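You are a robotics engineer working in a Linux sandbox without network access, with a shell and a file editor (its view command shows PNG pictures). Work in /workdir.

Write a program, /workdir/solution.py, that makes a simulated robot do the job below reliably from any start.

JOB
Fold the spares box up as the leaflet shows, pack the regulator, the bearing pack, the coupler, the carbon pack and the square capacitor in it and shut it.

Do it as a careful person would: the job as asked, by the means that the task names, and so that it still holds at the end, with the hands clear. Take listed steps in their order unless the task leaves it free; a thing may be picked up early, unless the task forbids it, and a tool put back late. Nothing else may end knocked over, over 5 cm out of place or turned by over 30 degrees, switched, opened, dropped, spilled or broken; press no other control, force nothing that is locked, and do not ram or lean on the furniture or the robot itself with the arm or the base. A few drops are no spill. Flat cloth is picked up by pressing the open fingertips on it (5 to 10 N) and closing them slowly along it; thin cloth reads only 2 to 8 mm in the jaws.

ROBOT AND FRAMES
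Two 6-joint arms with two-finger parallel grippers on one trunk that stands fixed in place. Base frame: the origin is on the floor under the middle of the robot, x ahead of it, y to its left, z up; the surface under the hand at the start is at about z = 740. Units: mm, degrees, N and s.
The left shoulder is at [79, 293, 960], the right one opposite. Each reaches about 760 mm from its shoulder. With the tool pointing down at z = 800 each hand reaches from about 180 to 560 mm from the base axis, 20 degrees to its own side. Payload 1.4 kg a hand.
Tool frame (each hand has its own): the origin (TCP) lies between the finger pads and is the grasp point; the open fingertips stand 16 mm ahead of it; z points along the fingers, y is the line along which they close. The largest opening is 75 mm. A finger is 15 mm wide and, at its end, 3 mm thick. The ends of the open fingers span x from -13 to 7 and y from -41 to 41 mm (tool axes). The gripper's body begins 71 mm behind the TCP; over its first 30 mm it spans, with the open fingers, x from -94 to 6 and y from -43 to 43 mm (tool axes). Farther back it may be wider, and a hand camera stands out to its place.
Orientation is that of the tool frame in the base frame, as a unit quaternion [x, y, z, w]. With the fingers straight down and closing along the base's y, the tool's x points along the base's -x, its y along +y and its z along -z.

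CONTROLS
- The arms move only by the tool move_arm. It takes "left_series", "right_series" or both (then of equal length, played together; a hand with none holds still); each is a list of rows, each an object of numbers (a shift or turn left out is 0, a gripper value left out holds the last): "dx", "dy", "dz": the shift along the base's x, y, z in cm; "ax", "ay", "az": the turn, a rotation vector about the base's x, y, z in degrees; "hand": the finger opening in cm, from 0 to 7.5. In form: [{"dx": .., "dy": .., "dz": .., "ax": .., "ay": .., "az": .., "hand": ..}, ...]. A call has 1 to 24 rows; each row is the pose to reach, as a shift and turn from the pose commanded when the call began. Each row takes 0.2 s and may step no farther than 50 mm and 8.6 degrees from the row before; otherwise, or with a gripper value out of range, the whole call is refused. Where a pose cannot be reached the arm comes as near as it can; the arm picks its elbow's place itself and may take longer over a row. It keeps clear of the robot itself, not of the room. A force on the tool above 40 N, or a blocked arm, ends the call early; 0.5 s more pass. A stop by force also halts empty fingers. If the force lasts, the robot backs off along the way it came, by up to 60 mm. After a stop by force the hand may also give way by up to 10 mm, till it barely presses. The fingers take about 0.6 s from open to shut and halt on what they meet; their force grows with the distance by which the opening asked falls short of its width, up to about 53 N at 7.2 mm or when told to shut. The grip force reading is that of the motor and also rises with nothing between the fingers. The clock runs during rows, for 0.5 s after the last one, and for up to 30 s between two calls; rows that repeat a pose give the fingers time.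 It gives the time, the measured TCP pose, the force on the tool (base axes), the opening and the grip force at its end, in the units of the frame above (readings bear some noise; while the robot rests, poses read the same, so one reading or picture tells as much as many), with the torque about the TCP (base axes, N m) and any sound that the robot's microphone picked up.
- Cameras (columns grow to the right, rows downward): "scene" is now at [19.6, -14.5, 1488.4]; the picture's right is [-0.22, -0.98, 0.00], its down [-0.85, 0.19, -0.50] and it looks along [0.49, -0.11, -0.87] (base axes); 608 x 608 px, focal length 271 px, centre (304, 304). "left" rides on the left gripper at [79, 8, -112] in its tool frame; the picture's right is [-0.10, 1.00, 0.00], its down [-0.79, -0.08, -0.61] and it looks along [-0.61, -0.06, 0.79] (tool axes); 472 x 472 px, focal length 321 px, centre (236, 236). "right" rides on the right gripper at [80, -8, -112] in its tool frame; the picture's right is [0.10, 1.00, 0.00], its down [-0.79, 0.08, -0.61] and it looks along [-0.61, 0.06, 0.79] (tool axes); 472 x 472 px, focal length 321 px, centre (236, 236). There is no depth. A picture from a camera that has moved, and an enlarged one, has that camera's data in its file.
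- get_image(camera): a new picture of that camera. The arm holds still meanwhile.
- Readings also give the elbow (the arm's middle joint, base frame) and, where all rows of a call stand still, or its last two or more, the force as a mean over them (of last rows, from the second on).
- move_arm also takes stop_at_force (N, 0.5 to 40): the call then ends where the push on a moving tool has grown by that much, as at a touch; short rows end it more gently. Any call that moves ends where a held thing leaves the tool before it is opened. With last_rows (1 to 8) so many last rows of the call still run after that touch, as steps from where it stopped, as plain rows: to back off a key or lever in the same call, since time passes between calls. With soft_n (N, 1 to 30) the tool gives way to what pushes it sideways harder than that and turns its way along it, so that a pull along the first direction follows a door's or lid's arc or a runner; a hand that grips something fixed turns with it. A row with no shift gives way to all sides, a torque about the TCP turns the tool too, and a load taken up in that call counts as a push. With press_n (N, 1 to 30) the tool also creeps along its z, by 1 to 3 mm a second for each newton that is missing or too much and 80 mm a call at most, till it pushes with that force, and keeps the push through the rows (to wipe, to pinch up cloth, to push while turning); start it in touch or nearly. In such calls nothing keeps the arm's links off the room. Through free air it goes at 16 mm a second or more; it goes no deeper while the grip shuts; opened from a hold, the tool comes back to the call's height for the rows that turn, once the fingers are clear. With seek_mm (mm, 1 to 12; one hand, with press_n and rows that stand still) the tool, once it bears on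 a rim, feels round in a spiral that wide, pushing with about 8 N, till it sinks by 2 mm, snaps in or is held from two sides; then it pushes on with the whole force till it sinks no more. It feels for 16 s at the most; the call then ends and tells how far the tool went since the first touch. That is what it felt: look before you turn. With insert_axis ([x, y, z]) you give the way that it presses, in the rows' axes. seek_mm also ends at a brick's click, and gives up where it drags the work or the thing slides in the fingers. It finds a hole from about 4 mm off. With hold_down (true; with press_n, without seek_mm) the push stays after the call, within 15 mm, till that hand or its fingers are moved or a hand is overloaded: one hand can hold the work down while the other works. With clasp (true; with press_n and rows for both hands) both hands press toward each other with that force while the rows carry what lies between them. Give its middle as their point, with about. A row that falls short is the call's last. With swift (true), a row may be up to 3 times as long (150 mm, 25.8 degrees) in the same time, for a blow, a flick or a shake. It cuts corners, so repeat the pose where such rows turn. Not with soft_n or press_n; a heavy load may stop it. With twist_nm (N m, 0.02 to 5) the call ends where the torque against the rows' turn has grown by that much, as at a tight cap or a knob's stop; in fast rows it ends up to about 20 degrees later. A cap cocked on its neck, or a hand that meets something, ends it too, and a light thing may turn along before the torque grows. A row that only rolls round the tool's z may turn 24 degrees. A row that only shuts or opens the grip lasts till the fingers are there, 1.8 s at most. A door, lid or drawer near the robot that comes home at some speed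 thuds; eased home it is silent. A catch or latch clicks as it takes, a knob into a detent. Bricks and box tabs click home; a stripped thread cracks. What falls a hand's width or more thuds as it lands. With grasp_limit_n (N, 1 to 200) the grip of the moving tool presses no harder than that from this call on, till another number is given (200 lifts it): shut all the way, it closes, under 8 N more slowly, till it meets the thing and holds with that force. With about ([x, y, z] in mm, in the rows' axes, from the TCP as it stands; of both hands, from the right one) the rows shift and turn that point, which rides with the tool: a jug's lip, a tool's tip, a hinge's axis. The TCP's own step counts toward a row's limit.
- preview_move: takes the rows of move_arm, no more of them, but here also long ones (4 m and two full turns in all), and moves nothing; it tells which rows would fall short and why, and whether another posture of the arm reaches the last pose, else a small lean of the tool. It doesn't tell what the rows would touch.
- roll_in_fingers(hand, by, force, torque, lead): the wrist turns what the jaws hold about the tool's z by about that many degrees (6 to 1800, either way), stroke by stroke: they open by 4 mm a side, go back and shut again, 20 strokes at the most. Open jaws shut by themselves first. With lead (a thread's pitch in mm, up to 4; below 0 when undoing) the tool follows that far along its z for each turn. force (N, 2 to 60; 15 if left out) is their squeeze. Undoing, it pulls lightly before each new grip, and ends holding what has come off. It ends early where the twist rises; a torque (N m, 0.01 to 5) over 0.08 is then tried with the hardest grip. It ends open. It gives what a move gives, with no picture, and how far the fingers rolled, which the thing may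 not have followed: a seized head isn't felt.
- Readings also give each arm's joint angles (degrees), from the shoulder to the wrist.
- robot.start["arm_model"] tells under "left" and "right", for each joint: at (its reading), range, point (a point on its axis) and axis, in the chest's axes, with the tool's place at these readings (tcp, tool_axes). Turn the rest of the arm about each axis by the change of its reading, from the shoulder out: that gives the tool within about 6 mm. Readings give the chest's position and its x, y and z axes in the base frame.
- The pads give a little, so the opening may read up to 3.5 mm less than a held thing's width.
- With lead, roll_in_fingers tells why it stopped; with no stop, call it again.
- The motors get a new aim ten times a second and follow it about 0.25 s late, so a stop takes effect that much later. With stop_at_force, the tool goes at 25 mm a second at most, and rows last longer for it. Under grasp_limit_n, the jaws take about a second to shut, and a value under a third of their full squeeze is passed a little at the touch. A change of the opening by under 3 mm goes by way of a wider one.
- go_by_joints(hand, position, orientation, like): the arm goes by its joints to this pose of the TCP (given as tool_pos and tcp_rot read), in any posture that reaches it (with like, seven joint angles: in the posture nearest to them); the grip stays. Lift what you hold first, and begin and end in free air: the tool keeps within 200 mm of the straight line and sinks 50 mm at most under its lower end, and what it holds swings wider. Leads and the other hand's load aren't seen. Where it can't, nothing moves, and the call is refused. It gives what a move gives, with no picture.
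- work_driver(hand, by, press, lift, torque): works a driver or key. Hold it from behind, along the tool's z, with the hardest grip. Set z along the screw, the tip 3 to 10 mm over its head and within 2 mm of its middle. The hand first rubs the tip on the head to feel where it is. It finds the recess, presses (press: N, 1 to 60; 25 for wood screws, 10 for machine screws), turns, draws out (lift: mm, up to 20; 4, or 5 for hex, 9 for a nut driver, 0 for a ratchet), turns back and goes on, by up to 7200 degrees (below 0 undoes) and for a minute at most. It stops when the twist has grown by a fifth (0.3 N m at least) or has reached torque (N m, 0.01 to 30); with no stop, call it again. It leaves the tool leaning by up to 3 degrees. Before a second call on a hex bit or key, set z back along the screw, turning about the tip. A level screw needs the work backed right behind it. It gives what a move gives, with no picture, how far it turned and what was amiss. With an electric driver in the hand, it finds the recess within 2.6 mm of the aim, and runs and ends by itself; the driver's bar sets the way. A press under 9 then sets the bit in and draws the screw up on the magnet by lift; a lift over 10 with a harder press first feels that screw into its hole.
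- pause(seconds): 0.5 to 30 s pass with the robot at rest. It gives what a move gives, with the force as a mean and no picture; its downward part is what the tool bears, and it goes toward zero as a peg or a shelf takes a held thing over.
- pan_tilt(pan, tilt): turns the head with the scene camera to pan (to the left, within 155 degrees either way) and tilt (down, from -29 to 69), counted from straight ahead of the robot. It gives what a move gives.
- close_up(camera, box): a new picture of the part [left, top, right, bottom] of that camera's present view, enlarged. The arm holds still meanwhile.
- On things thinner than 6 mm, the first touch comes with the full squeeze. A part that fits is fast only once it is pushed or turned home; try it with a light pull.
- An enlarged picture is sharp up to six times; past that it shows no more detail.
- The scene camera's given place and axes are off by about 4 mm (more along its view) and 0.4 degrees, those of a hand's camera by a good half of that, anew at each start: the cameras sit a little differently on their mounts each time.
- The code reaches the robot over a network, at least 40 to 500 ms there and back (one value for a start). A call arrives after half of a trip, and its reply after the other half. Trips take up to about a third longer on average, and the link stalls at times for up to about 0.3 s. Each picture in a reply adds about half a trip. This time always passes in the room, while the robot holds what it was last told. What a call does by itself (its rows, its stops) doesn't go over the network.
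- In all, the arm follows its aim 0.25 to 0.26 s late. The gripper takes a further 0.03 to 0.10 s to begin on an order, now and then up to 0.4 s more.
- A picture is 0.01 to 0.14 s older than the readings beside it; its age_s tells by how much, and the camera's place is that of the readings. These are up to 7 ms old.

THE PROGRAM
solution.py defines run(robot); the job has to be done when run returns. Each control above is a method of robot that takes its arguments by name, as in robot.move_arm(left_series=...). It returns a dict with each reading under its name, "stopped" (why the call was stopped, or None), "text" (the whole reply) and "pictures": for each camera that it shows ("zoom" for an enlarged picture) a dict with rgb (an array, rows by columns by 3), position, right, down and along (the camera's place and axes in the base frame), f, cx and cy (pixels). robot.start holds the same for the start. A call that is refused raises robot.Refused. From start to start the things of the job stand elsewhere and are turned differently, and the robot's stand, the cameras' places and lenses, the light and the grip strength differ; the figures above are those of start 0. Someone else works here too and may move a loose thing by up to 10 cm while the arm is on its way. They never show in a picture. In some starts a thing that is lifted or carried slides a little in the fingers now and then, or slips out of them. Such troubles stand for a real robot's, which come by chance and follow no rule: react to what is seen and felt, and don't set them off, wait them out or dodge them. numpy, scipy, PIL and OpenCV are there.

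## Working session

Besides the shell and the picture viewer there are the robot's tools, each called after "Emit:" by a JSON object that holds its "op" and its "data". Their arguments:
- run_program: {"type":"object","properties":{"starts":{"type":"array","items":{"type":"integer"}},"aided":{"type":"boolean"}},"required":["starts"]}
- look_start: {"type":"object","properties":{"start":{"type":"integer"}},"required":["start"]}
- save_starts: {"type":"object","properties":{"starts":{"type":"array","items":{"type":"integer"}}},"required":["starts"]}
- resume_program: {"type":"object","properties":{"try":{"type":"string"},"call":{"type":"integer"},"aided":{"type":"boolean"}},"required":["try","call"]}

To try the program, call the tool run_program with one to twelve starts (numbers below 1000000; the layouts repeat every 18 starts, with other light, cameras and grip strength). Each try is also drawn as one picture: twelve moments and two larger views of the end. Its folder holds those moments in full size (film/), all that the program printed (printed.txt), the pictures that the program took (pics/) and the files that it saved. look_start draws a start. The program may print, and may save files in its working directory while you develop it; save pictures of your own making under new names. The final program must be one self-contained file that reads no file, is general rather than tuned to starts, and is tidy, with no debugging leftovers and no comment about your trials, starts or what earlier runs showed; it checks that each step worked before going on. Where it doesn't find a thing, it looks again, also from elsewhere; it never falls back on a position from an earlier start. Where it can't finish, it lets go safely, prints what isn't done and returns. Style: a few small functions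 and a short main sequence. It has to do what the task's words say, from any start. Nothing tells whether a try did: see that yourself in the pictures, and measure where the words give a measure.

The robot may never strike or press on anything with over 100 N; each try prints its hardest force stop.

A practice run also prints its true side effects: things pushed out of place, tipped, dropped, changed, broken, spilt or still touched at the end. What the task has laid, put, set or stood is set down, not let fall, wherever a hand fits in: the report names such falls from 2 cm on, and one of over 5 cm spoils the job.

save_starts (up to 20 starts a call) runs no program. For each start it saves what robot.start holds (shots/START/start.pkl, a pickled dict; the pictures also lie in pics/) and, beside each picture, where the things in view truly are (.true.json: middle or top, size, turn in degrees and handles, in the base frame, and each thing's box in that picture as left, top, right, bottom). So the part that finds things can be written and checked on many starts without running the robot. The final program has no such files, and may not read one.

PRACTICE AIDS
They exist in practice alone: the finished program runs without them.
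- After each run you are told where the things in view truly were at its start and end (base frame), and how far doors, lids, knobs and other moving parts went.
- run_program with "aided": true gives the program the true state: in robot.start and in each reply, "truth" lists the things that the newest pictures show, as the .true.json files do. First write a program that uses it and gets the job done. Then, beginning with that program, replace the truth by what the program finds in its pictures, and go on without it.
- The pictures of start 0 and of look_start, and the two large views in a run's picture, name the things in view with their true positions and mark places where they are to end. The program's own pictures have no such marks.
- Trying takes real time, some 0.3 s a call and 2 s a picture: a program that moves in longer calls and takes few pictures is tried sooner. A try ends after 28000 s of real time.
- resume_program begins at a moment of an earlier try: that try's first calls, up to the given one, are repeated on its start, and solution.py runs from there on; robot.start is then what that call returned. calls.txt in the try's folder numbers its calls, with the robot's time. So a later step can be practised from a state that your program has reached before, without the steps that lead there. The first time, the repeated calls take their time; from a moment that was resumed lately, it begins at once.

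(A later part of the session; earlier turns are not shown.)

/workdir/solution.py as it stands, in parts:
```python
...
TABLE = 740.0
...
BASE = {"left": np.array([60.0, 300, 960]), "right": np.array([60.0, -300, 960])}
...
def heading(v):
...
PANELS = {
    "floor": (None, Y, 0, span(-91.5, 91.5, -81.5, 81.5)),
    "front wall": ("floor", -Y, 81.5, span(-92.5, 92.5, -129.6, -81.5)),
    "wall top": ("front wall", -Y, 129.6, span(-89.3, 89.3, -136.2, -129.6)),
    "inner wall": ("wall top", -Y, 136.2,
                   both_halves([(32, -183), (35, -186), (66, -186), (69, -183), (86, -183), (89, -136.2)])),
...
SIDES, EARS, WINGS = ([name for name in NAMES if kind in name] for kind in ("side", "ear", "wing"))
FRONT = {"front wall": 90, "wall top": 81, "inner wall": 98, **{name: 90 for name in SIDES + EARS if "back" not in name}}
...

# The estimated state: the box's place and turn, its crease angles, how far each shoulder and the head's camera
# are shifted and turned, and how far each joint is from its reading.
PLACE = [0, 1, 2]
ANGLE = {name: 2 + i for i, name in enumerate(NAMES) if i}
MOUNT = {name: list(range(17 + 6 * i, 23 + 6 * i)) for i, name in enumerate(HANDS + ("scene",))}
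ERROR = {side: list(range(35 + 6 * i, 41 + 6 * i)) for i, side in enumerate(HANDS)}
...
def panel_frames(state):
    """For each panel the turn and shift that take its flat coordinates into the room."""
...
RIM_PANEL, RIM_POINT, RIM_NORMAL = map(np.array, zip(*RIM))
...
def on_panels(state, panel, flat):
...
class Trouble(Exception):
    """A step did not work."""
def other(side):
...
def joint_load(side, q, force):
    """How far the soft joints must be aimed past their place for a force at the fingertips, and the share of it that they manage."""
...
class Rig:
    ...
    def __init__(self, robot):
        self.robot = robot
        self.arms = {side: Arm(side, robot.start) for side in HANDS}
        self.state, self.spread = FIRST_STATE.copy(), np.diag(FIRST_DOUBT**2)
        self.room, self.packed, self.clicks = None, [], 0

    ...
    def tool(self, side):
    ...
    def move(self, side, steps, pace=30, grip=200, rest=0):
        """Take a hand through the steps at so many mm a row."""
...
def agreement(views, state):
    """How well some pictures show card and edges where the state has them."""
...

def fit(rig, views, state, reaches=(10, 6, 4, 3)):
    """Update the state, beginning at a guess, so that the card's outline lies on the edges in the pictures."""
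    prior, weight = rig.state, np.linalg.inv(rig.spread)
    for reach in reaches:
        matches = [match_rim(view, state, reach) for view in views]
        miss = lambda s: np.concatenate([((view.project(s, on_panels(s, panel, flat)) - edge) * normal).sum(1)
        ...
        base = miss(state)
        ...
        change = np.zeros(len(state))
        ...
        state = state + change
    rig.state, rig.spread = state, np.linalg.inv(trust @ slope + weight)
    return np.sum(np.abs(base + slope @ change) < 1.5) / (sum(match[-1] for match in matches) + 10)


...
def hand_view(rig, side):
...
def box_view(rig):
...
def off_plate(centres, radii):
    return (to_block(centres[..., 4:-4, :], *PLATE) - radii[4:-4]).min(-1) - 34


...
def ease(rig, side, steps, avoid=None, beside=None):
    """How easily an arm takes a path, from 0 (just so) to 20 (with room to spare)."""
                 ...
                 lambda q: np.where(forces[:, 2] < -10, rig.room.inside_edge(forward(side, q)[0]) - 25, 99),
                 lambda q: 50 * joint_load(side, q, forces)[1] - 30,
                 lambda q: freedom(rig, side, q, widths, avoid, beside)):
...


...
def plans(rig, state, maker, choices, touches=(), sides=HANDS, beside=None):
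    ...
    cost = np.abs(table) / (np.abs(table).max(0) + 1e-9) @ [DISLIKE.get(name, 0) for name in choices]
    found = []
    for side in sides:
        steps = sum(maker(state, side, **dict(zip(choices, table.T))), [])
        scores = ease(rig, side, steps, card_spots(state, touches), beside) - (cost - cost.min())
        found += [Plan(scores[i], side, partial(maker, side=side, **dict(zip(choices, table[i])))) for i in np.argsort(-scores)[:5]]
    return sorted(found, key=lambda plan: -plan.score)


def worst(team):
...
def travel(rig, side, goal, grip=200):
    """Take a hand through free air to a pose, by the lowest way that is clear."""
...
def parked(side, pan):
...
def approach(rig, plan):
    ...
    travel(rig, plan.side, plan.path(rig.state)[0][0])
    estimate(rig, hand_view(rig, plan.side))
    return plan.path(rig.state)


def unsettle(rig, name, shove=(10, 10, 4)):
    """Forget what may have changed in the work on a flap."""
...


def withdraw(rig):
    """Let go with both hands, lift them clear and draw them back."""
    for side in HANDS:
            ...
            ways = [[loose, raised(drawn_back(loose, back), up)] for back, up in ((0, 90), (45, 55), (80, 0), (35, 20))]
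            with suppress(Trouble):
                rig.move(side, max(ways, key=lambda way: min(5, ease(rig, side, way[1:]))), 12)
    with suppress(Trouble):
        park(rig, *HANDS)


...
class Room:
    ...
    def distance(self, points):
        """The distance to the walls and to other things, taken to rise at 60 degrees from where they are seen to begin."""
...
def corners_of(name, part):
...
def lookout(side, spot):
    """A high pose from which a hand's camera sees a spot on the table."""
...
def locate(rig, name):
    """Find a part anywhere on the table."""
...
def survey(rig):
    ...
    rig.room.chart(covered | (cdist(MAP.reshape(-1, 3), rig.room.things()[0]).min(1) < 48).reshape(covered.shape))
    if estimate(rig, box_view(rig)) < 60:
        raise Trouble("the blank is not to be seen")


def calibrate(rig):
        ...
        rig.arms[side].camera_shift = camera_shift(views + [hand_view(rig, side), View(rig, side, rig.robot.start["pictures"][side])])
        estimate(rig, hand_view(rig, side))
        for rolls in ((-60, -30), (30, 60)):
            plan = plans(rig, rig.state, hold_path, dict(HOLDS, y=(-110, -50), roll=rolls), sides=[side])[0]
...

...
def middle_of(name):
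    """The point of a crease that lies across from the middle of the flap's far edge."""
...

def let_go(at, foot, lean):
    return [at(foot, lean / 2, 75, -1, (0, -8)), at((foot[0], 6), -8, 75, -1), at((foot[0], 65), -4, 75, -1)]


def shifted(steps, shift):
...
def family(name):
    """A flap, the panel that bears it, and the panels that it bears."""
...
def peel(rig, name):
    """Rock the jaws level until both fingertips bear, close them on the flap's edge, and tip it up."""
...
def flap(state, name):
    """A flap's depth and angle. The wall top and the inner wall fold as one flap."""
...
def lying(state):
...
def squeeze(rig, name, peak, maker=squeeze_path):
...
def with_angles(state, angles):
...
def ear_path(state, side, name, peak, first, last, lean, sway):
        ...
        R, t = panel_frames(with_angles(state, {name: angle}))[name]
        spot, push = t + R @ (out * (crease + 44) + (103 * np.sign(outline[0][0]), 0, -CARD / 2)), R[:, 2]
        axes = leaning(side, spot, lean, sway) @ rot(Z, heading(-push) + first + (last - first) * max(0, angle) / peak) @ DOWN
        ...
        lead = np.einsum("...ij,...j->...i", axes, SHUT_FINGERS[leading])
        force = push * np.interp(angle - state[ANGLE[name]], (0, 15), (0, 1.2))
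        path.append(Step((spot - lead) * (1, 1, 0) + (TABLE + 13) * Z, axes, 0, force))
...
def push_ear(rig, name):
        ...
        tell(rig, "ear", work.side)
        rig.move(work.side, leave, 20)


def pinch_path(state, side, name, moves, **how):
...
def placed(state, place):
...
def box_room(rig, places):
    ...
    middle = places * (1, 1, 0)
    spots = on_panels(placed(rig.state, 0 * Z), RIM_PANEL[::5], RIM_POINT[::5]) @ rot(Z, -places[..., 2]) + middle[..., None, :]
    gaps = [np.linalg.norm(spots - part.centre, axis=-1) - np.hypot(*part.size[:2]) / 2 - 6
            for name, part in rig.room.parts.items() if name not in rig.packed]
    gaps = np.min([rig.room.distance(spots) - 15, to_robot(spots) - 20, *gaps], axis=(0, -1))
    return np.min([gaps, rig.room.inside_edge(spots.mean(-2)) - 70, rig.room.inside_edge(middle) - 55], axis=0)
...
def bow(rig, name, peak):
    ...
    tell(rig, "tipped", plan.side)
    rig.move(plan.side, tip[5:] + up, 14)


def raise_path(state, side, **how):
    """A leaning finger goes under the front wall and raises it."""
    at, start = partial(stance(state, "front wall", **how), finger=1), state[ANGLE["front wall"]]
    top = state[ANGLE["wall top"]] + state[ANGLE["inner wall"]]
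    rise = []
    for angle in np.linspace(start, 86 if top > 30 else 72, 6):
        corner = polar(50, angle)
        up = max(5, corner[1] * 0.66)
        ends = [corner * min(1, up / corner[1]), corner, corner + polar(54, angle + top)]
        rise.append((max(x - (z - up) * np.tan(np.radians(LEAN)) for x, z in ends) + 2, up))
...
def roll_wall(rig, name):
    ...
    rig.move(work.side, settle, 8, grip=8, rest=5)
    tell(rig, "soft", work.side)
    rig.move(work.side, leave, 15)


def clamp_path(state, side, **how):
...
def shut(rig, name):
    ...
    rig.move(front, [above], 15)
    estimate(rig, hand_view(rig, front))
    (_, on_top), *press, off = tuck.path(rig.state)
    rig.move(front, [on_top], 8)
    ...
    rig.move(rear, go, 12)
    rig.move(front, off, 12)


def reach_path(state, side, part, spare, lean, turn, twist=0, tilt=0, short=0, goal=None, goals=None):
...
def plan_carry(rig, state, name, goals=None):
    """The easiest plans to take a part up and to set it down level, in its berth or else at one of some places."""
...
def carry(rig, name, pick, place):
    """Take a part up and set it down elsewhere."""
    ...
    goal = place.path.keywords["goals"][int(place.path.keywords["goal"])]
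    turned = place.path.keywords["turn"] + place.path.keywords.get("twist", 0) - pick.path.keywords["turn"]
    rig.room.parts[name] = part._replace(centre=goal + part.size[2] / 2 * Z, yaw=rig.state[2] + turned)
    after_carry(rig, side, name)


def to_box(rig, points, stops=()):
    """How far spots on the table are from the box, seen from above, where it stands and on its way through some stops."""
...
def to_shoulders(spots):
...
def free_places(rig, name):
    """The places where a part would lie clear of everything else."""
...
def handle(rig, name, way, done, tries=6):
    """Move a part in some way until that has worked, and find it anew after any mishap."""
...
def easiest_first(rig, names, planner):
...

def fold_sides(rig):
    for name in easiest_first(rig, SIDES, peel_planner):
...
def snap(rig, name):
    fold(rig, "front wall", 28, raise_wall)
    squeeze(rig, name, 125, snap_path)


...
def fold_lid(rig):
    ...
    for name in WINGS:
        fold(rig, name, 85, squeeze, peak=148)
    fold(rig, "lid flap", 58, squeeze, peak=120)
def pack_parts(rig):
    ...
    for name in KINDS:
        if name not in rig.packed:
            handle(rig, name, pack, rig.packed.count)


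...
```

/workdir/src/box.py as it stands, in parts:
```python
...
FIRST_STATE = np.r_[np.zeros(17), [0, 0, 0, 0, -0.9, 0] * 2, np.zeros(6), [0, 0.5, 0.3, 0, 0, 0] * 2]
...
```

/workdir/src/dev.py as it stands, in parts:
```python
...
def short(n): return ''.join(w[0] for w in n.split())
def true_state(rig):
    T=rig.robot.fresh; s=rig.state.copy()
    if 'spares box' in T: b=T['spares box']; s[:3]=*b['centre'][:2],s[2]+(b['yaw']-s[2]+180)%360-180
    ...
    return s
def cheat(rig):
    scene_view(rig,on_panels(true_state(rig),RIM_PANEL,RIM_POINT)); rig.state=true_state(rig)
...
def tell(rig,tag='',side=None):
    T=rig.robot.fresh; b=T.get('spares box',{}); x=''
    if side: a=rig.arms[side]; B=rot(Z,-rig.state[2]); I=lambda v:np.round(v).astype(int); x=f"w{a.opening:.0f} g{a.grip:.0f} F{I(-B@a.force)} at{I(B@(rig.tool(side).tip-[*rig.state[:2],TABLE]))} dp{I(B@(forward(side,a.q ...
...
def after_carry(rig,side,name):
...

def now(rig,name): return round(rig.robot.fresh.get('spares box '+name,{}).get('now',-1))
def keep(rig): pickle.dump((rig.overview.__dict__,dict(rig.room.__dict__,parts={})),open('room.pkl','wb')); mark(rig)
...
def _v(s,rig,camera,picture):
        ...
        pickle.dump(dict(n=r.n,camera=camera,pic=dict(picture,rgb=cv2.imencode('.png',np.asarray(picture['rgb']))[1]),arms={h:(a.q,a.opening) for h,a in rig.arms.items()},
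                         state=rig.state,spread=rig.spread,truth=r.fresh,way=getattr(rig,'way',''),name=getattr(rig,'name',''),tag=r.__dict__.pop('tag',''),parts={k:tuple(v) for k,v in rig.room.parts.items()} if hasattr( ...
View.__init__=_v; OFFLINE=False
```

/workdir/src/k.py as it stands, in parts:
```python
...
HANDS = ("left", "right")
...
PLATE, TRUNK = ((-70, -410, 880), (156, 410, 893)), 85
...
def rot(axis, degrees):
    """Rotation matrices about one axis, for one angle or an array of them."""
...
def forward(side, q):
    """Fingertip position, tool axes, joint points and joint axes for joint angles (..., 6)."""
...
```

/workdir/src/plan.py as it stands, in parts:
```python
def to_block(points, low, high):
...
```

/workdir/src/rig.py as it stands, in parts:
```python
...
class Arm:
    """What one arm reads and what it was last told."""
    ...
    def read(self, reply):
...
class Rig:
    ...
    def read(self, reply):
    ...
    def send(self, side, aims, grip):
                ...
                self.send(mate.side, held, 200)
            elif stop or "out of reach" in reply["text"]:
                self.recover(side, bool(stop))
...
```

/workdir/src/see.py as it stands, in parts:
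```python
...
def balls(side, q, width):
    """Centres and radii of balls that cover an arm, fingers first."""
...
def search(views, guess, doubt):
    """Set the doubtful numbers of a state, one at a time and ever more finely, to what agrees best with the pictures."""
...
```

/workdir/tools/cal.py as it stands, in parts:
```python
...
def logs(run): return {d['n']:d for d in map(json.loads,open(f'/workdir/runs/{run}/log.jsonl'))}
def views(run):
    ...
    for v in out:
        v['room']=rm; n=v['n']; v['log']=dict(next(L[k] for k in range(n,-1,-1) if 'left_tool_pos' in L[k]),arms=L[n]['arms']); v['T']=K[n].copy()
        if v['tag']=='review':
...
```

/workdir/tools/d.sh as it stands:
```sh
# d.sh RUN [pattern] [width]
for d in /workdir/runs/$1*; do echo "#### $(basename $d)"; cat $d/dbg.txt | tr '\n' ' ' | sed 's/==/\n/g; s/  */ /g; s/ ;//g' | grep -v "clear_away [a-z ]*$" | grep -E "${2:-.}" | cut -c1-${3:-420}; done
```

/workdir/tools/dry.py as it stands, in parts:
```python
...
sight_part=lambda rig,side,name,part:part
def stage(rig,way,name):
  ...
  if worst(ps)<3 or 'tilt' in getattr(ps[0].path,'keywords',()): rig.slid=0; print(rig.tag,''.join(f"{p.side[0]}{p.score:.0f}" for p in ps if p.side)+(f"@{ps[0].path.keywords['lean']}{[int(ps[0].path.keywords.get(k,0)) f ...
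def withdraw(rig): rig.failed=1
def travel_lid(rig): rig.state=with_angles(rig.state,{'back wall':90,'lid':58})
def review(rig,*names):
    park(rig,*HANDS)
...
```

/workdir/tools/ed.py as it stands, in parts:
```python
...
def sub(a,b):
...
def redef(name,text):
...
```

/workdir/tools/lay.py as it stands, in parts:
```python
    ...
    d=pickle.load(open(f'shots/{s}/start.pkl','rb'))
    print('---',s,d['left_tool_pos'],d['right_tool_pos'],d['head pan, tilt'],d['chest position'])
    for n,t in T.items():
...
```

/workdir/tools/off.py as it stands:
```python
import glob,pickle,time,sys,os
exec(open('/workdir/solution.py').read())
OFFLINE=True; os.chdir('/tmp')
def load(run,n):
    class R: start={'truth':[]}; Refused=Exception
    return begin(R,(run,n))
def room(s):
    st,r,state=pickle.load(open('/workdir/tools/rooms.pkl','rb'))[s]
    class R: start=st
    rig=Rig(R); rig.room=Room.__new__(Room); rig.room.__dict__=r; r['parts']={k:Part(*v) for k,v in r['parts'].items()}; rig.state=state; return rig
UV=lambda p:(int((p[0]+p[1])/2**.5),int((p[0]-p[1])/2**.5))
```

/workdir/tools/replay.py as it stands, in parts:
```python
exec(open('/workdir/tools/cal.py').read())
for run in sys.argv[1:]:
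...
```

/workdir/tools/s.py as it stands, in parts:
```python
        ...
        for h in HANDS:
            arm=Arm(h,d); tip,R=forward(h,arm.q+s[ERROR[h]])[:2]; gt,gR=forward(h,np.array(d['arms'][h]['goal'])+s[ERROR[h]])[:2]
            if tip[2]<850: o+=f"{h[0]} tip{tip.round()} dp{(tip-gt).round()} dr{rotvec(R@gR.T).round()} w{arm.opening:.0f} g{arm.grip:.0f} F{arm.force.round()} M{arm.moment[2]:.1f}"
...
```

```bash
cd /workdir; sh tools/d.sh 079_start5 "raise_wall" 400 | tail -2; sh tools/d.sh 079_start12 "grab" 1000 | sed 's/RESULT box//; s/box \[[-0-9, ]*\]//g' | head -4;  sh tools/d.sh 079_start2 "grab" 1000 | sed 's/RESULT box//; s/box \[[-0-9, ]*\]//g'; cat > /tmp/a.py <<'E'
exec(open('/workdir/tools/cal.py').read())
L=logs('079_start5')
for n in range(500,504):
    d=L[n]; t=d.get('text',''); i=t.find('out of reach'); q=np.array(d['arms']['right']['told']); c,r=balls('right',q,0)
    print(n,d['call'],t[max(0,i-40):i+160].replace('\n',' ') if i>0 else '',q,(to_block(c,*PLATE)-r)[4:-4].round())
E
OMP_NUM_THREADS=1 python3 /tmp/a.py
```

```text
 [513] raise_wall front wall plan l20 al=-10 fl=0 sk=0 | r10 x=0 y=15 ro=-80 le=30 sw=0 front wall: the right arm was stopped: : row 3 (row 3: the arm would meet the robot's body; short by 4.0 mm and 1.0 degrees) right joints a [520] RESULT box [339, -64, 176] 
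 [520] raise_wall front wall plan l20 al=-10 fl=0 sk=0 | r10 x=0 y=15 ro=-80 le=30 sw=0 front wall: the right arm was stopped: : row 4 (row 4: the arm would meet the robot's body; short by 23.0 mm and 4.0 degrees) right joints [527] RESULT box [338, -65, 176] END Trouble('the front wall does not stay folded') [('run', 1747), ('fold_front', 1634), ('fold', 1574)] 
#### 079_start12
 [844] grab lid flap [854]  [402, -160, 164] plan r16 pe=85 al=-15 fl=180 sk=-15 [858] grab w28 g0 F[ 0 0 -3] at[-14 298 16] dp[ 1 -1 0]  tilt17 bw=24 lbe=83 l=-2 [859] grab w20 g1 F[ 0 -2 -4] at[-14 296 14] dp[1 0 0]  tilt19 l=-1 lf=6 [860] grab w14 g6 F[-1 -2 -4] at[-12 290 13] dp[ 3 -3 2]  tilt22 l=0 lf=16 LEFT TOOL [862] grab w8 g3 F[-1 3 -1] at[-13 284 17] dp[ 2 -6 8]  tilt22 lf=32 [863] grab w2 g56 F[ 0 -3 -5] at[-15 283 16] dp[ 0 -6 6]  tilt24 lf=46 [864] grab w2 g29 F[ 4 -2 -5] at[-16 268 20] dp[ -1 -15 8]  tilt24 lf=79 [868] RESULT  llw=-1 l=-2 lf=38 
 [868] grab right lid wing [878]  [461, -161, -175] plan r8 pe=85 al=-15 fl=0 sk=0 right lid wing: the right arm was stopped: stopped in row 4 (right hand): the force on the tool passed its limit at 40 N (the readings are from after the stop); the commanded pose is now the measured one [887] RESULT  
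 [887] grab right lid wing plan r4 pe=85 al=15 fl=180 sk=-15 right lid wing: the right arm was stopped: stopped in row 5 (right hand): the force on the tool passed its limit at 40 N (the readings are from after the stop); the commanded pose is now the measured one [894]  [424, -146, -165] 
#### 079_start2
 [665] grab right lid wing plan l12 pe=85 al=15 fl=0 sk=-30 [670] grab w27 g1 F[-8 3 4] at[101 208 15] dp[-1 2 -3]  tilt13 bw=22 l=-3 rbe=82 rlw=4 [671] grab w20 g3 F[-9 4 4] at[ 98 210 13] dp[-1 4 -3]  tilt22 bw=24 rlw=8 [672] grab w15 g8 F[-9 3 0] at[ 95 210 11] dp[-2 4 -2]  tilt23 llw=2 rlw=16 [673] grab w8 g10 F[-12 5 0] at[ 91 210 10] dp[-3 4 -1]  tilt24 l=-1 rlw=33 [674] grab w2 g58 F[-8 4 0] at[ 86 208 14] dp[-6 3 3]  tilt25 rlw=46 [675] grab w2 g30 F[-5 3 -7] at[ 74 206 21] dp[-13 1 8]  tilt25 rlw=80 [679]  [363, -188, 25] tilt5 
 [679] grab lid flap [687]  [386, -179, 5] plan l16 pe=85 al=15 fl=0 sk=-15 [691] grab w28 g1 F[ 5 -4 -5] at[ 19 297 18] dp[ 4 -1 2]  tilt14 bw=23 l=-2 rlw=40 [692] grab w21 g3 F[-2 -3 -6] at[ 16 297 15] dp[1 1 1]  tilt17 l=-1 lf=10 LEFT TOOL [694] grab w14 g5 F[ 1 -1 -1] at[ 17 295 13] dp[2 2 2]  tilt21 l=0 lf=20 [695] grab w7 g5 F[ 6 -4 -4] at[ 17 288 13] dp[ 2 -2 4]  tilt23 bw=24 lf=35 [696] grab w2 g30 F[ 3 -3 -5] at[ 18 286 13] dp[ 3 -2 3]  tilt24 lf=48 [697] grab w2 g31 F[ 6 -6 -3] at[ 19 276 16] dp[ 4 -7 5]  tilt25 bw=25 lf=82 [701] RESULT  lf=40 
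 [701] grab left lid wing [711]  [426, -178, -14] plan l14 pe=85 al=15 fl=180 sk=15 [715] grab w28 g0 F[ 7 -5 -6] at[-101 235 17] dp[ 1 -1 1]  tilt14 bw=24 l=-3 [716] grab w21 g4 F[ 7 -4 -6] at[-98 232 16] dp[ 2 -3 2]  tilt16 llw=10 [717] grab w15 g8 F[ 7 -4 -6] at[-93 230 16] dp[ 4 -6 5]  tilt18 llw=20 l=-1 [718] grab w8 g10 F[ 7 -4 -8] at[-90 230 16] dp[ 4 -6 7]  tilt24 llw=37 l=2 [719] grab w2 g30 F[ 6 -3 -7] at[-85 229 19] dp[ 7 -7 9]  tilt25 llw=52 [720] grab w2 g30 F[10 -6 -6] at[-70 231 25] dp[17 -5 13]  tilt25 llw=83 [725] RESULT  llw=42 
500 move_arm  [30.4 10.2 48.7  3.1 -3.6 73.9] [157. 148. 186. 177. 143. 113. 186. 157. 133.  56.  94. 131. 183. 142. 158. 160. 181. 206. 231. 262.]
501 move_arm  [ 30.4  27.7  53.  -15.6  -2.8  73.6] [172. 167. 192. 186. 141. 122. 182. 160. 121.  57.  90. 103. 150.  83. 105. 107. 134. 167. 198. 237.]
502 move_arm bow: [175.2, -233.9, 1197.9] right hand out of reach, approached as far as the arm can: row 4 (row 4: the arm would meet the robot's body; short by 25.0 mm and 4.0 degrees) right joints allow a turn a [30.3 29.1 57.7 -7.8  1.5 71. ] [149. 144. 164. 157. 115.  97. 151. 128.  90.  48.  68.  72. 121.  63.  84.  92. 123. 159. 193. 234.]
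503 go_by_joints  [30.3 29.1 57.7 -7.8  1.5 71. ] [149. 144. 164. 157. 115.  97. 151. 128.  90.  48.  68.  72. 121.  63.  84.  92. 123. 159. 193. 234.]
```

```bash
cd /workdir; cat > /tmp/a.py <<'E'
exec(open('/workdir/tools/cal.py').read())
ok=[];bad=[]
for f in sorted(glob.glob('/workdir/runs/07*/log.jsonl')):
    for d in map(json.loads,open(f)):
        if d['call']!='move_arm' or 'arms' not in d: continue
        for h in HANDS:
            if re.search(h+r" hand out of reach[^\n]*robot's body",d['text']): bad.append((f[14:25],d['n'],to_block(balls(h,Arm(h,d).q,0)[0],*PLATE)[8:-4]))
            elif 'out of reach' not in d['text'] and not d['stopped']: ok.append(to_block(balls(h,np.array(d['arms'][h]['told']),0)[0],*PLATE)[8:-4])
m=np.min(ok,0); print(m.round(), (m-balls('left',np.zeros(6),0)[1][8:-4]).round())
for b in bad: print(b[0],b[1],(b[2]-m).argmin(),(b[2]-m).min().round(),end='; ')
L=logs('079_start12'); print()
for n in list(range(880,884))+list(range(889,892))+list(range(897,903)):
    d=L[n]; a=Arm('right',d); s=np.r_[d['state'][:17],FIRST_STATE[17:]]; c,r=balls('right',a.q+d['state'][23:29],a.opening); T={t['name']:t for t in d['truth']}; b=T['spares box']
    print(n,d['call'][:4],(c[:2]-[*s[:2],740])@rot(Z,s[2]).round(2).tolist() if 0 else ((c[:2]-[*s[:2],740])@rot(Z,s[2])).round().tolist(),a.force,b['centre'],b['yaw'],b['tilt'],T.get('spares box right lid wing',{}).get('now'),a.opening)
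E
OMP_NUM_THREADS=1 python3 /tmp/a.py; ls runs/079_start12/pics | sed -n '1,3p;$p'; ls runs/079_start12/pics | wc -l
```

```text
[101.  90.  99.  79. 101.  55.  76.  82. 113.  89.  78. 118. 138. 147. 151. 156.] [75. 64. 73. 53. 67. 31. 62. 46. 75. 51. 40. 76. 93. 97. 91. 91.]
079_start5/ 502 5 25.0; 079_start5/ 509 5 22.0; 079_start5/ 516 5 21.0; 079_start5/ 523 5 22.0; 
880 move [[150.0, 235.0, 90.0], [95.0, 235.0, 134.0]] [0.2 0.7 4.4] [461.0, -161.0, 741.0] -175.0 0 0.1 66.3
000_left.json
000_left.png
000_right.json
989_zoom.png
356Traceback (most recent call last):
  File "/tmp/a.py", line 13, in <module>
    d=L[n]; a=Arm('right',d); s=np.r_[d['state'][:17],FIRST_STATE[17:]]; c,r=balls('right',a.q+d['state'][23:29],a.opening); T={t['name']:t for t in d['truth']}; b=T['spares box']
              ~~~^^^^^^^^^^^
  File "<string>", line 221, in __init__
  File "<string>", line 226, in read
KeyError: 'right_tcp_rot'
```

```bash
cd /workdir; cat > /tmp/a.py <<'E'
exec(open('/workdir/tools/cal.py').read())
L=logs('079_start5')
for n in (501,502,516): d=L[n]; q=np.array(d['arms']['right']['told']); c=balls('right',q,0)[0]; print(forward('right',q)[0],'cam',c[13],'hub',c[15],d['right_tool_pos'],d['left_tool_pos'],d['left_elbow'])
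print(L[502]['text'][L[502]['text'].find('out of reach'):][:500])
L=logs('079_start12')
for n in list(range(880,885))+list(range(889,892))+list(range(897,903)):
    d=L[n]
    if 'right_tcp_rot' not in d: continue
    a=Arm('right',d); s=d['state']; c,r=balls('right',a.q+d['state'][23:29],a.opening); T={t['name']:t for t in d['truth']}; b=T['spares box']
    print(n,d['call'][:4],((c[:2]-[*s[:2],740])@rot(Z,s[2])).round().astype(int).tolist(),a.force,b['centre'],b['yaw'],b['tilt'],T.get('spares box right lid wing',{}).get('now'),a.opening)
F=[f for n in (880,882,890,898,900,902) for f in glob.glob(f'/workdir/runs/079_start12/pics/{n}_*png')]; print(F)
E
OMP_NUM_THREADS=1 python3 /tmp/a.py; python3 tools/w.py 079_start12 878 907 4 380
```

```text
[325.3 -85.1 726.1] cam [224.1 -62.8 835.9] hub [ 295.3 -161.9  894.5] [329.8, -85.3, 754.5] [280.9, 292.3, 1123.2] [-109.2, 304.9, 1144.2]
[ 263.5 -138.7  694. ] cam [180.8 -95.5 812.7] hub [ 264.  -181.   876.7] [328.0, -88.7, 752.2] [280.9, 292.3, 1123.0] [-109.2, 304.9, 1144.2]
[ 262.3 -139.8  696.5] cam [179.2 -96.1 814.7] hub [ 260.3 -183.5  878.8] [323.1, -92.5, 752.6] [279.7, 292.5, 1120.1] [-109.2, 304.9, 1144.2]
out of reach, approached as far as the arm can: row 4 (row 4: the arm would meet the robot's body; short by 25.0 mm and 4.0 degrees)
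right joints allow a turn about the tool's z of: [40.0, 0.0]
chest position: [-0.0, 0.0, 960.0]
chest axes: [[1.0, 0.0, 0.0001], [0.0, 1.0, 0.0], [-0.0001, 0.0, 1.0]]
head pan, tilt: [-8.0, 64.1]
880 move [[150, 235, 90], [95, 235, 134]] [0.2 0.7 4.4] [461.0, -161.0, 741.0] -175.0 0 0.1 66.3
882 move [[154, 231, 7], [100, 232, 52]] [-4.3 -1.6 13.9] [443.0, -151.0, 754.0] -171.0 8 0.1 66.3
883 move [[142, 233, 8], [102, 233, 40]] [-2.1  1.2  3.4] [423.0, -145.0, 759.0] -166.0 12 0.1 46.8
884 move [[144, 232, 93], [94, 232, 134]] [-0.3  0.  -5.8] [421.0, -145.0, 741.0] -165.0 0 0.1 60.6
890 move [[100, 198, 51], [154, 197, 8]] [-2.5  0.4  9.8] [421.0, -145.0, 745.0] -165.0 3 0.1 65.8
891 move [[97, 201, 36], [131, 200, 8]] [-0.4 -0.2  1.1] [422.0, -146.0, 753.0] -166.0 8 0.1 40.6
897 move [[100, 199, 52], [155, 198, 7]] [-1.8 -0.1 12.4] [424.0, -146.0, 749.0] -165.0 6 0.1 66.6
898 move [[93, 204, 32], [117, 204, 12]] [-4.4  0.4  6. ] [423.0, -146.0, 758.0] -164.0 12 6.9 26.8
899 move [[93, 203, 28], [112, 203, 12]] [-4.   1.1  6.2] [418.0, -137.0, 761.0] -159.0 14 2.0 20.3
900 move [[92, 204, 23], [106, 204, 12]] [-3.  -0.7  5.5] [416.0, -135.0, 764.0] -156.0 16 1.5 14.3
901 move [[92, 203, 19], [101, 203, 11]] [-4.3  0.4  5.8] [403.0, -122.0, 741.0] -148.0 0 0.2 7.8
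902 move [[95, 203, 15], [98, 203, 13]] [-3.  -1.1 -1.7] [403.0, -122.0, 741.0] -148.0 0 0.2 0.0
['/workdir/runs/079_start12/pics/898_left.png', '/workdir/runs/079_start12/pics/900_zoom.png']
```

View /workdir/view/a.png

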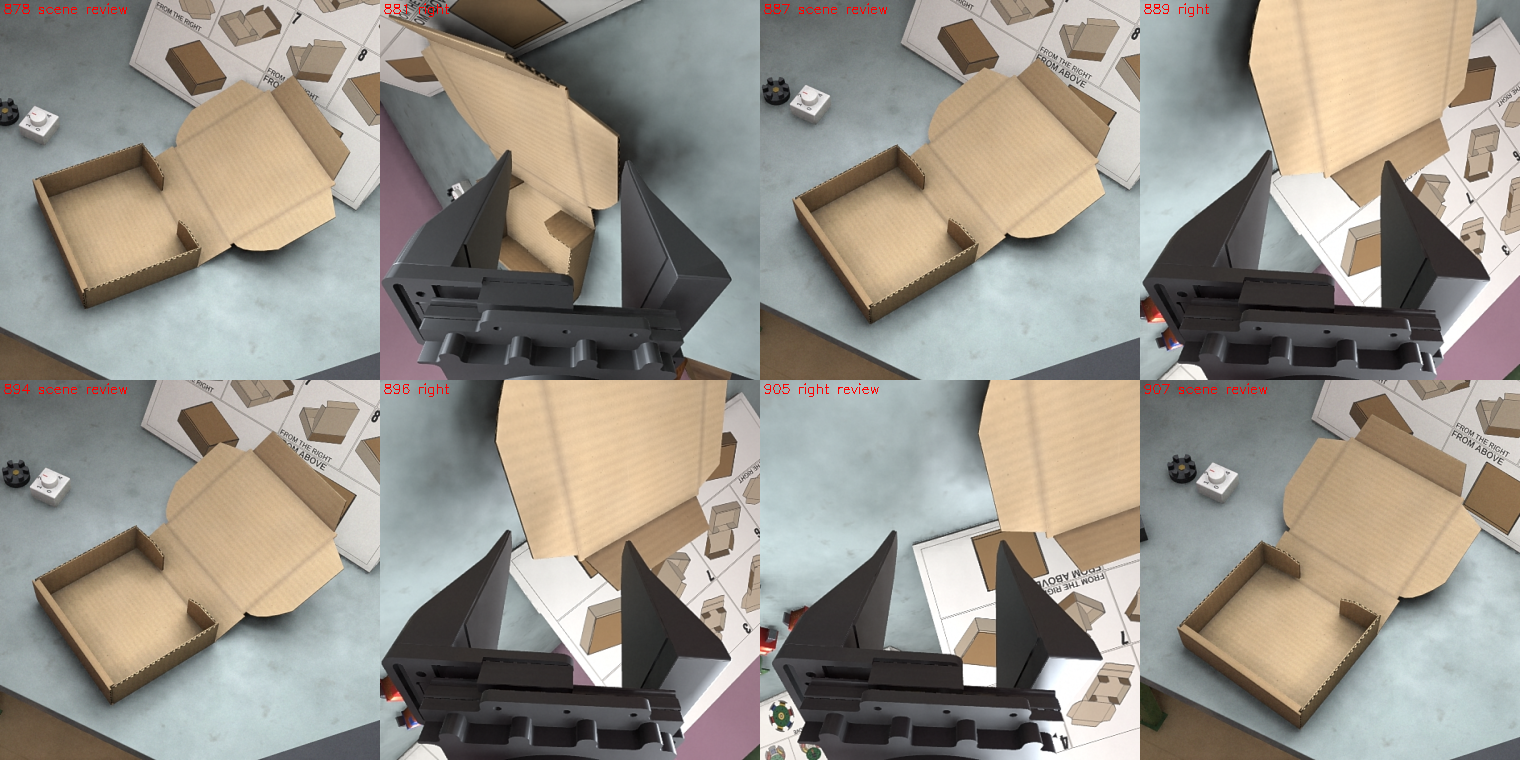

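```bash
cd /workdir; cat > /tmp/e.py <<'E'
exec(open('/workdir/tools/ed.py').read())
redef('estimate','''
def estimate(rig, views, priors=()):
    """Update the state from some pictures, by the prior that suits them best, and tell what share of the outline fits."""
    found = [(search(views, state, np.sqrt(np.diag(spread))), state, spread) for state, spread in priors or [(rig.state, rig.spread)]]
    state, prior, spread = max(found, key=lambda each: agreement(views, each[0]))
    state, spread, share = fit(views, state, with_angles(prior, {name: state[i] for name, i in ANGLE.items()}), spread)
    if share > 0.3:
        rig.state, rig.spread = state, spread
    judge(rig, share)
    return share
''')
sub('''def fit(rig, views, state, reaches=(10, 6, 4, 3)):
    """Update the state, beginning at a guess, so that the card's outline lies on the edges in the pictures."""
    prior, weight = rig.state, np.linalg.inv(rig.spread)
    for reach in reaches:''','''def fit(views, state, prior, spread):
    """Refine a state until the card's outline lies on the edges in the pictures. Give it, its spread and the share that does."""
    weight = np.linalg.inv(spread)
    for reach in (10, 6, 4, 3):''')
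sub('''    rig.state, rig.spread = state, np.linalg.inv(trust @ slope + weight)
    return np.sum(np.abs(base + slope @ change) < 1.5) / (sum(match[-1] for match in matches) + 10)''',
'''    fitting, due = np.sum(np.abs(base + slope @ change) < 1.5), sum(match[-1] for match in matches)
    return state, np.linalg.inv(trust @ slope + weight), (fitting + 10) / (due + 10)''')
sub("estimate(rig, box_view(rig)) < 60","estimate(rig, [box_view(rig)]) < 0.35")
sub("        estimate(rig, hand_view(rig, side))\n        for rolls","        estimate(rig, [hand_view(rig, side)])\n        for rolls")
sub("            estimate(rig, hand_view(rig, side))\n","            estimate(rig, [hand_view(rig, side)])\n")
sub("    estimate(rig, hand_view(rig, plan.side))\n","""    if estimate(rig, [hand_view(rig, plan.side)]) < 0.3:
        raise Trouble("the box is not where it was")
""")
redef('unsettle','''
def unsettled(rig, state, name, shove):
    """A state, and its spread after work on a flap that may have shoved the box by so many mm."""
    def doubt_of(each):
        if each in FRONT and state[ANGLE["inner wall"]] > 80:
            return 0.8
        near = name is not None and each in family(name)
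        return 30 if each == name else (3, 8)[near] if abs(state[ANGLE[each]]) > 4 else (0.4, 1)[near]
    spread = rig.spread.copy()
    spread[BOX] = spread[:, BOX] = 0
    spread[BOX, BOX] = np.square([shove, shove, 0.4 * shove, *map(doubt_of, ANGLE)])
    return state, spread


def review(rig, name=None, hope=None):
    """See where the box is and whether it is folded as hoped: from where the hands have left off, and from the head."""
    views = [hand_view(rig, side) for side in HANDS if away(rig, side) > 30]
    park(rig, *HANDS)
    for shove in (10, 25, 50):
        guesses = [rig.state] + [with_angles(rig.state, angles) for angles in [hope] if angles]
        if estimate(rig, views + [box_view(rig)], [unsettled(rig, guess, name, shove) for guess in guesses]) > 0.5:
            return tell(rig, "RESULT")
        views = []
    raise Trouble("the box is not to be seen")
''')
sub("MOUNT = {","BOX = PLACE + list(ANGLE.values())\nMOUNT = {")
redef('park','''
def parking(rig, side):
    return parked(side, heading(-rig.room.edge[0]) + (45 if side == "left" else 0))._replace(width=rig.arms[side].width)


def away(rig, side):
    return np.linalg.norm(parking(rig, side).tip - rig.tool(side).tip)


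def park(rig, *sides):
    """Draw arms back to where they hide least of the table."""
    for side in sides:
        if away(rig, side) > 30:
            travel(rig, side, parking(rig, side))
''')
sub('''lift them clear and draw them back."""''','''and lift them clear."""''')
sub('''Let go with both hands, and lift''','''Let go with both hands and lift''')
sub('''    with suppress(Trouble):
        park(rig, *HANDS)
''','')
sub("(to_block(centres[..., 4:-4, :], *PLATE) - radii[4:-4]).min(-1) - 34","(to_block(centres[..., 8:-4, :], *PLATE) - np.maximum(radii[8:-4], 40)).min(-1) - 34")
sub("lambda q: 50 * joint_load(side, q, forces)[1] - 30,","lambda q: np.interp(joint_load(side, q, forces)[1], (0.5, 0.85, 1), (-4, 3, 20)),")
sub("- (cost - cost.min())\n","- (cost - cost.min())\n")
sub('''    found = []
    for side in sides:
        steps = sum''','''    cost, found = cost + rig.setbacks * np.random.default_rng(rig.setbacks).random(len(cost)) * 4, []
    for side in sides:
        steps = sum''')
sub("self.room, self.packed, self.clicks = None, [], 0","self.room, self.packed, self.clicks, self.setbacks = None, [], 0, 0")
sub("spots = on_panels(placed(rig.state, 0 * Z), RIM_PANEL","spots = on_panels(placed(lying(rig.state), 0 * Z), RIM_PANEL")
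sub("rig.room.distance(spots) - 15, to_robot","rig.room.distance(spots * (1, 1, 0) + TABLE * Z) - 15, to_robot")
redef('let_go','''
def let_go(at, foot, lean):
    return [at(foot, 0.85 * lean, 75, -1, (0, -8)), at((foot[0], 6), 0.7 * lean, 75, -1), at((foot[0], 70), -4, 75, -1)]
''')
sub('''        force = push * np.interp(angle - state''','''        lead = lead + np.multiply.outer(np.maximum(0, (corners[..., :12, :] @ R @ out).min(-1) - lead @ R @ out), R @ out)
        force = push * np.interp(angle - state''')
sub("out * (crease + 44)","out * (crease + 42)")
sub('''        rig.move(work.side, leave, 20)
''','''        rig.move(work.side, leave, 20)
    return {name: 87, PANELS[name][0]: 78}
''')
sub("86 if top > 30 else 72","84")
sub("    rig.move(plan.side, tip[5:] + up, 14)\n",'''    rig.move(plan.side, tip[5:] + up, 14)
    look_over(rig, name)


def look_over(rig, name):
    """Take a hand to where its camera sees a flap well."""
    R, t = panel_frames(rig.state)[name]
    spot = R @ middle_of(name) + t
    side = max(HANDS, key=lambda side: min(0, ease(rig, side, [lookout(side, spot)])) + np.linalg.norm(spot - BASE[side]) / 100)
    park(rig, other(side))
    travel(rig, side, lookout(side, spot))
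''')
sub('''    tell(rig, "soft", work.side)
    rig.move(work.side, leave, 15)
''','''    tell(rig, "soft", work.side)
    rig.move(work.side, leave, 15)
    return FRONT
''')
sub("    travel_lid(rig)\n",'''    ajar = with_angles(rig.state, {"back wall": 90, "lid": 55, **dict.fromkeys(EARS, 90)})
    estimate(rig, [hand_view(rig, front), box_view(rig)], [unsettled(rig, ajar, "lid", 10)])
''')
sub("    estimate(rig, hand_view(rig, front))\n","    estimate(rig, [hand_view(rig, front)])\n")
sub("    rig.move(front, off, 12)\n",'''    rig.move(front, off, 12)
    return {"lid": 89, "lid flap": 90}
''')
sub('''    rig.room.parts[name] = part._replace(centre=goal + part.size[2] / 2 * Z, yaw=rig.state[2] + turned)
    after_carry(rig, side, name)
''','''    rig.room.parts[name] = sight_part(rig, side, name, part._replace(centre=goal + part.size[2] / 2 * Z))
''')
sub('''    turned = place.path.keywords["turn"] + place.path.keywords.get("twist", 0) - pick.path.keywords["turn"]
''','')
redef('pack','''
def in_box(rig, name):
    R, t = panel_frames(rig.state)["floor"]
    return np.all(np.abs((corners_of(name, rig.room.parts[name]) - t) @ R)[:, :2] < (92, 82))


def pack(rig, name):
    """Put a part in its place in the box, or else where it can be taken up in a better way."""
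    if not in_box(rig, name):
        team = plan_carry(rig, rig.state, name)
        if worst(team) < -2:
            spots = free_places(rig, name)
            spots = spots[np.argsort(to_shoulders(spots).max(1) - 2 * np.minimum(to_box(rig, spots), 90))]
            team = plan_carry(rig, rig.state, name, spots[:36:3])
        carry(rig, name, *team)
''')
redef('fold','''
def fold(rig, name, least, way, tries=5, **how):
    """Work on a flap in some way until it rests at this angle at least."""
    setbacks = 0
    while (before := flap(rig.state, name)[1]) < least:
        if not tries:
            raise Trouble(f"the {name} does not stay folded")
        stage(rig, way, name)
        try:
            hope = way(rig, name, **how)
        except Trouble as trouble:
            print(f"{name}: {trouble}")
            hope = withdraw(rig)
        review(rig, name, hope)
        tries, setbacks = tries - 1, setbacks + (flap(rig.state, name)[1] < before + 2)
        rig.setbacks = setbacks
    rig.setbacks = 0
''')
sub('''            withdraw(rig)
            locate(rig, name)''','''            withdraw(rig)
            park(rig, *HANDS)
            locate(rig, name)''')
redef('fold_sides','''
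def raise_side(rig, name):
    return peel(rig, name) if rig.state[ANGLE[name]] < 11 else squeeze(rig, name, 152)


def fold_sides(rig):
    for name in easiest_first(rig, SIDES, peel_planner):
        fold(rig, name, 81, raise_side, tries=12)
''')
sub('''    fold(rig, "front wall", 28, raise_wall)
    squeeze(rig, name, 125, snap_path)
''','''    fold(rig, "front wall", 24, raise_wall)
    squeeze(rig, name, 125, snap_path)
    return {"front wall": 10, name: 56}
''')
sub("fold(rig, name, 85, squeeze, peak=148)","fold(rig, name, 91, squeeze, tries=7, peak=162)")
sub('''        if name not in rig.packed:
            handle(rig, name, pack, rig.packed.count)''','''        if name not in rig.packed:
            handle(rig, name, pack, partial(in_box, rig))
            rig.packed.append(name)''')
import re
s=open('/workdir/src/dev.py').read()
a=s.index('def review('); b=s.index('def now(')
s=s[:a]+'''def judge(rig,share):
    if OFFLINE: return
    T=true_state(rig); d=rig.state-T; rig.offs=getattr(rig,'offs',[])+[d[:3]]; dp=d[:3]-np.median(rig.offs[-9:],0)
    bad=' '.join(f"{short(n)}{T[i]:.0f}>{rig.state[i]:.0f}" for n,i in ANGLE.items() if abs(d[i])>(12 if 'ear' in n else 6))
    if bad or share<.5 or np.abs(dp).max()>4: print(f"<{rig.robot.n} k{share:.1f} {bad}{dp.round().astype(int) if np.abs(dp).max()>4 else ''}>",end=' ')
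'''+s[b:]
a=s.index('def cheat('); b=s.index('SEEN={}'); s=s[:a]+s[b:]
s=s.replace("tag=r.__dict__.pop('tag',''),","tag='review' if any(f.function=='review' for f in __import__('inspect').stack(0)) else '',shift={h:a.camera_shift for h,a in rig.arms.items()},")
s=s.replace("T=rig.robot.fresh; b=T.get","T=rig.robot.T; b=T.get").replace("T=rig.robot.fresh; s=rig.state.copy()","T=rig.robot.T; s=rig.state.copy()")
open('/workdir/src/dev.py','w').write(s)
E
python3 /tmp/e.py; sh b.sh; python3 -m pyflakes solution.py 2>/dev/null | head; sed -i 's/forward(h,arm.q+s\[ERROR\[h\]\])\[:2\]/true_pose(s,h,arm.q)/; s/forward(h,np.array(d\[.arms.\]\[h\]\[.goal.\])+s\[ERROR\[h\]\])\[:2\]/true_pose(s,h,np.array(d["arms"][h]["goal"]))/' tools/t.py tools/s.py; cat tools/dry.py | head -40
```

```text
# kinematic dry run: dry.py layout...
exec(open('/workdir/tools/off.py').read())
import traceback
class Fake:
    n=0; fresh={}
    def pause(s,**k): pass
def send(s,side,aims,grip):
    a=s.arms[side]; q=np.array([q for q,w in aims]); s.rows+=len(aims)+3
    a.q=a.expected=a.told=a.goal; a.opening=max(a.width,30 if grip==25 and len(s.room.parts)<5 else 0); a.grip=10
Rig.send=send
def mv(s,side,steps,*a,**k):
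    q,sl,w,_=postures(side,steps); f=freedom(s,side,q,w,None,standing(s,other(side))).min()
    if f<-6 or sl.min()<0: print(f'!!{sys._getframe(1).f_code.co_name} {side[0]} free{f:.0f} slack{sl.min():.0f}',end=' ')
    _move(s,side,steps,*a,**k)
Rig.move=mv
look=tell=note=mark=after_carry=locate=lambda *a,**k:99
sight_part=lambda rig,side,name,part:part
def stage(rig,way,name):
    way=getattr(way,'func',way)
    if way.__name__!='clear_away': rig.way=way.__name__
    rig.tag=f'{way.__name__[:5]}:{short(name)}'
def show(*ps):
  if worst(ps)<3 or 'tilt' in getattr(ps[0].path,'keywords',()): rig.slid=0; print(rig.tag,''.join(f"{p.side[0]}{p.score:.0f}" for p in ps if p.side)+(f"@{ps[0].path.keywords['lean']}{[int(ps[0].path.keywords.get(k,0)) for k in ('twist','tilt','short')] if 'tilt' in ps[0].path.keywords and ps[0].score<15 else ''}" if ps[0].path and 'spare' in ps[0].path.keywords else ''),end=' ',flush=True)
def withdraw(rig): rig.failed=1
def travel_lid(rig): rig.state=with_angles(rig.state,{'back wall':90,'lid':58})
def review(rig,*names):
    park(rig,*HANDS)
    if not names: rig.slid=1; print(f'>{rig.state[2]:.0f}',end=''); return
    if rig.failed: raise SystemError('stuck')
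    n=names[0]; rig.way='snap' if n=='wall top' and rig.way=='raise_wall' else rig.way; a=rig.state[ANGLE[n]]
    rig.state=with_angles(rig.state,dict(peel={n:13},push_ear={n:88},bow={n:20},raise_wall={n:40},roll_wall={'front wall':90,'wall top':85,'inner wall':95},grab={n:43},shut={n:92},snap={n:69,'front wall':15},squeeze= {n:70} if n=='lid flap' else {n:50 if a<30 else 88})[rig.way])
for s in map(int,sys.argv[1:]):
    rig=room(s); rig.robot=Fake(); rig.rows=rig.failed=rig.slid=0; rig.way=''; t=time.time(); print('##',s,end=' '); park(rig,*HANDS)
    try:
        for f in STAGES: rig.tag=rig.way=f.__name__; f(rig)
    except Exception as e: print('END',repr(e),[(f.name,f.lineno) for f in traceback.extract_tb(e.__traceback__)][-2:])
    print(f'cpu {time.time()-t:.0f} sim {rig.rows/5:.0f}',flush=True)
```

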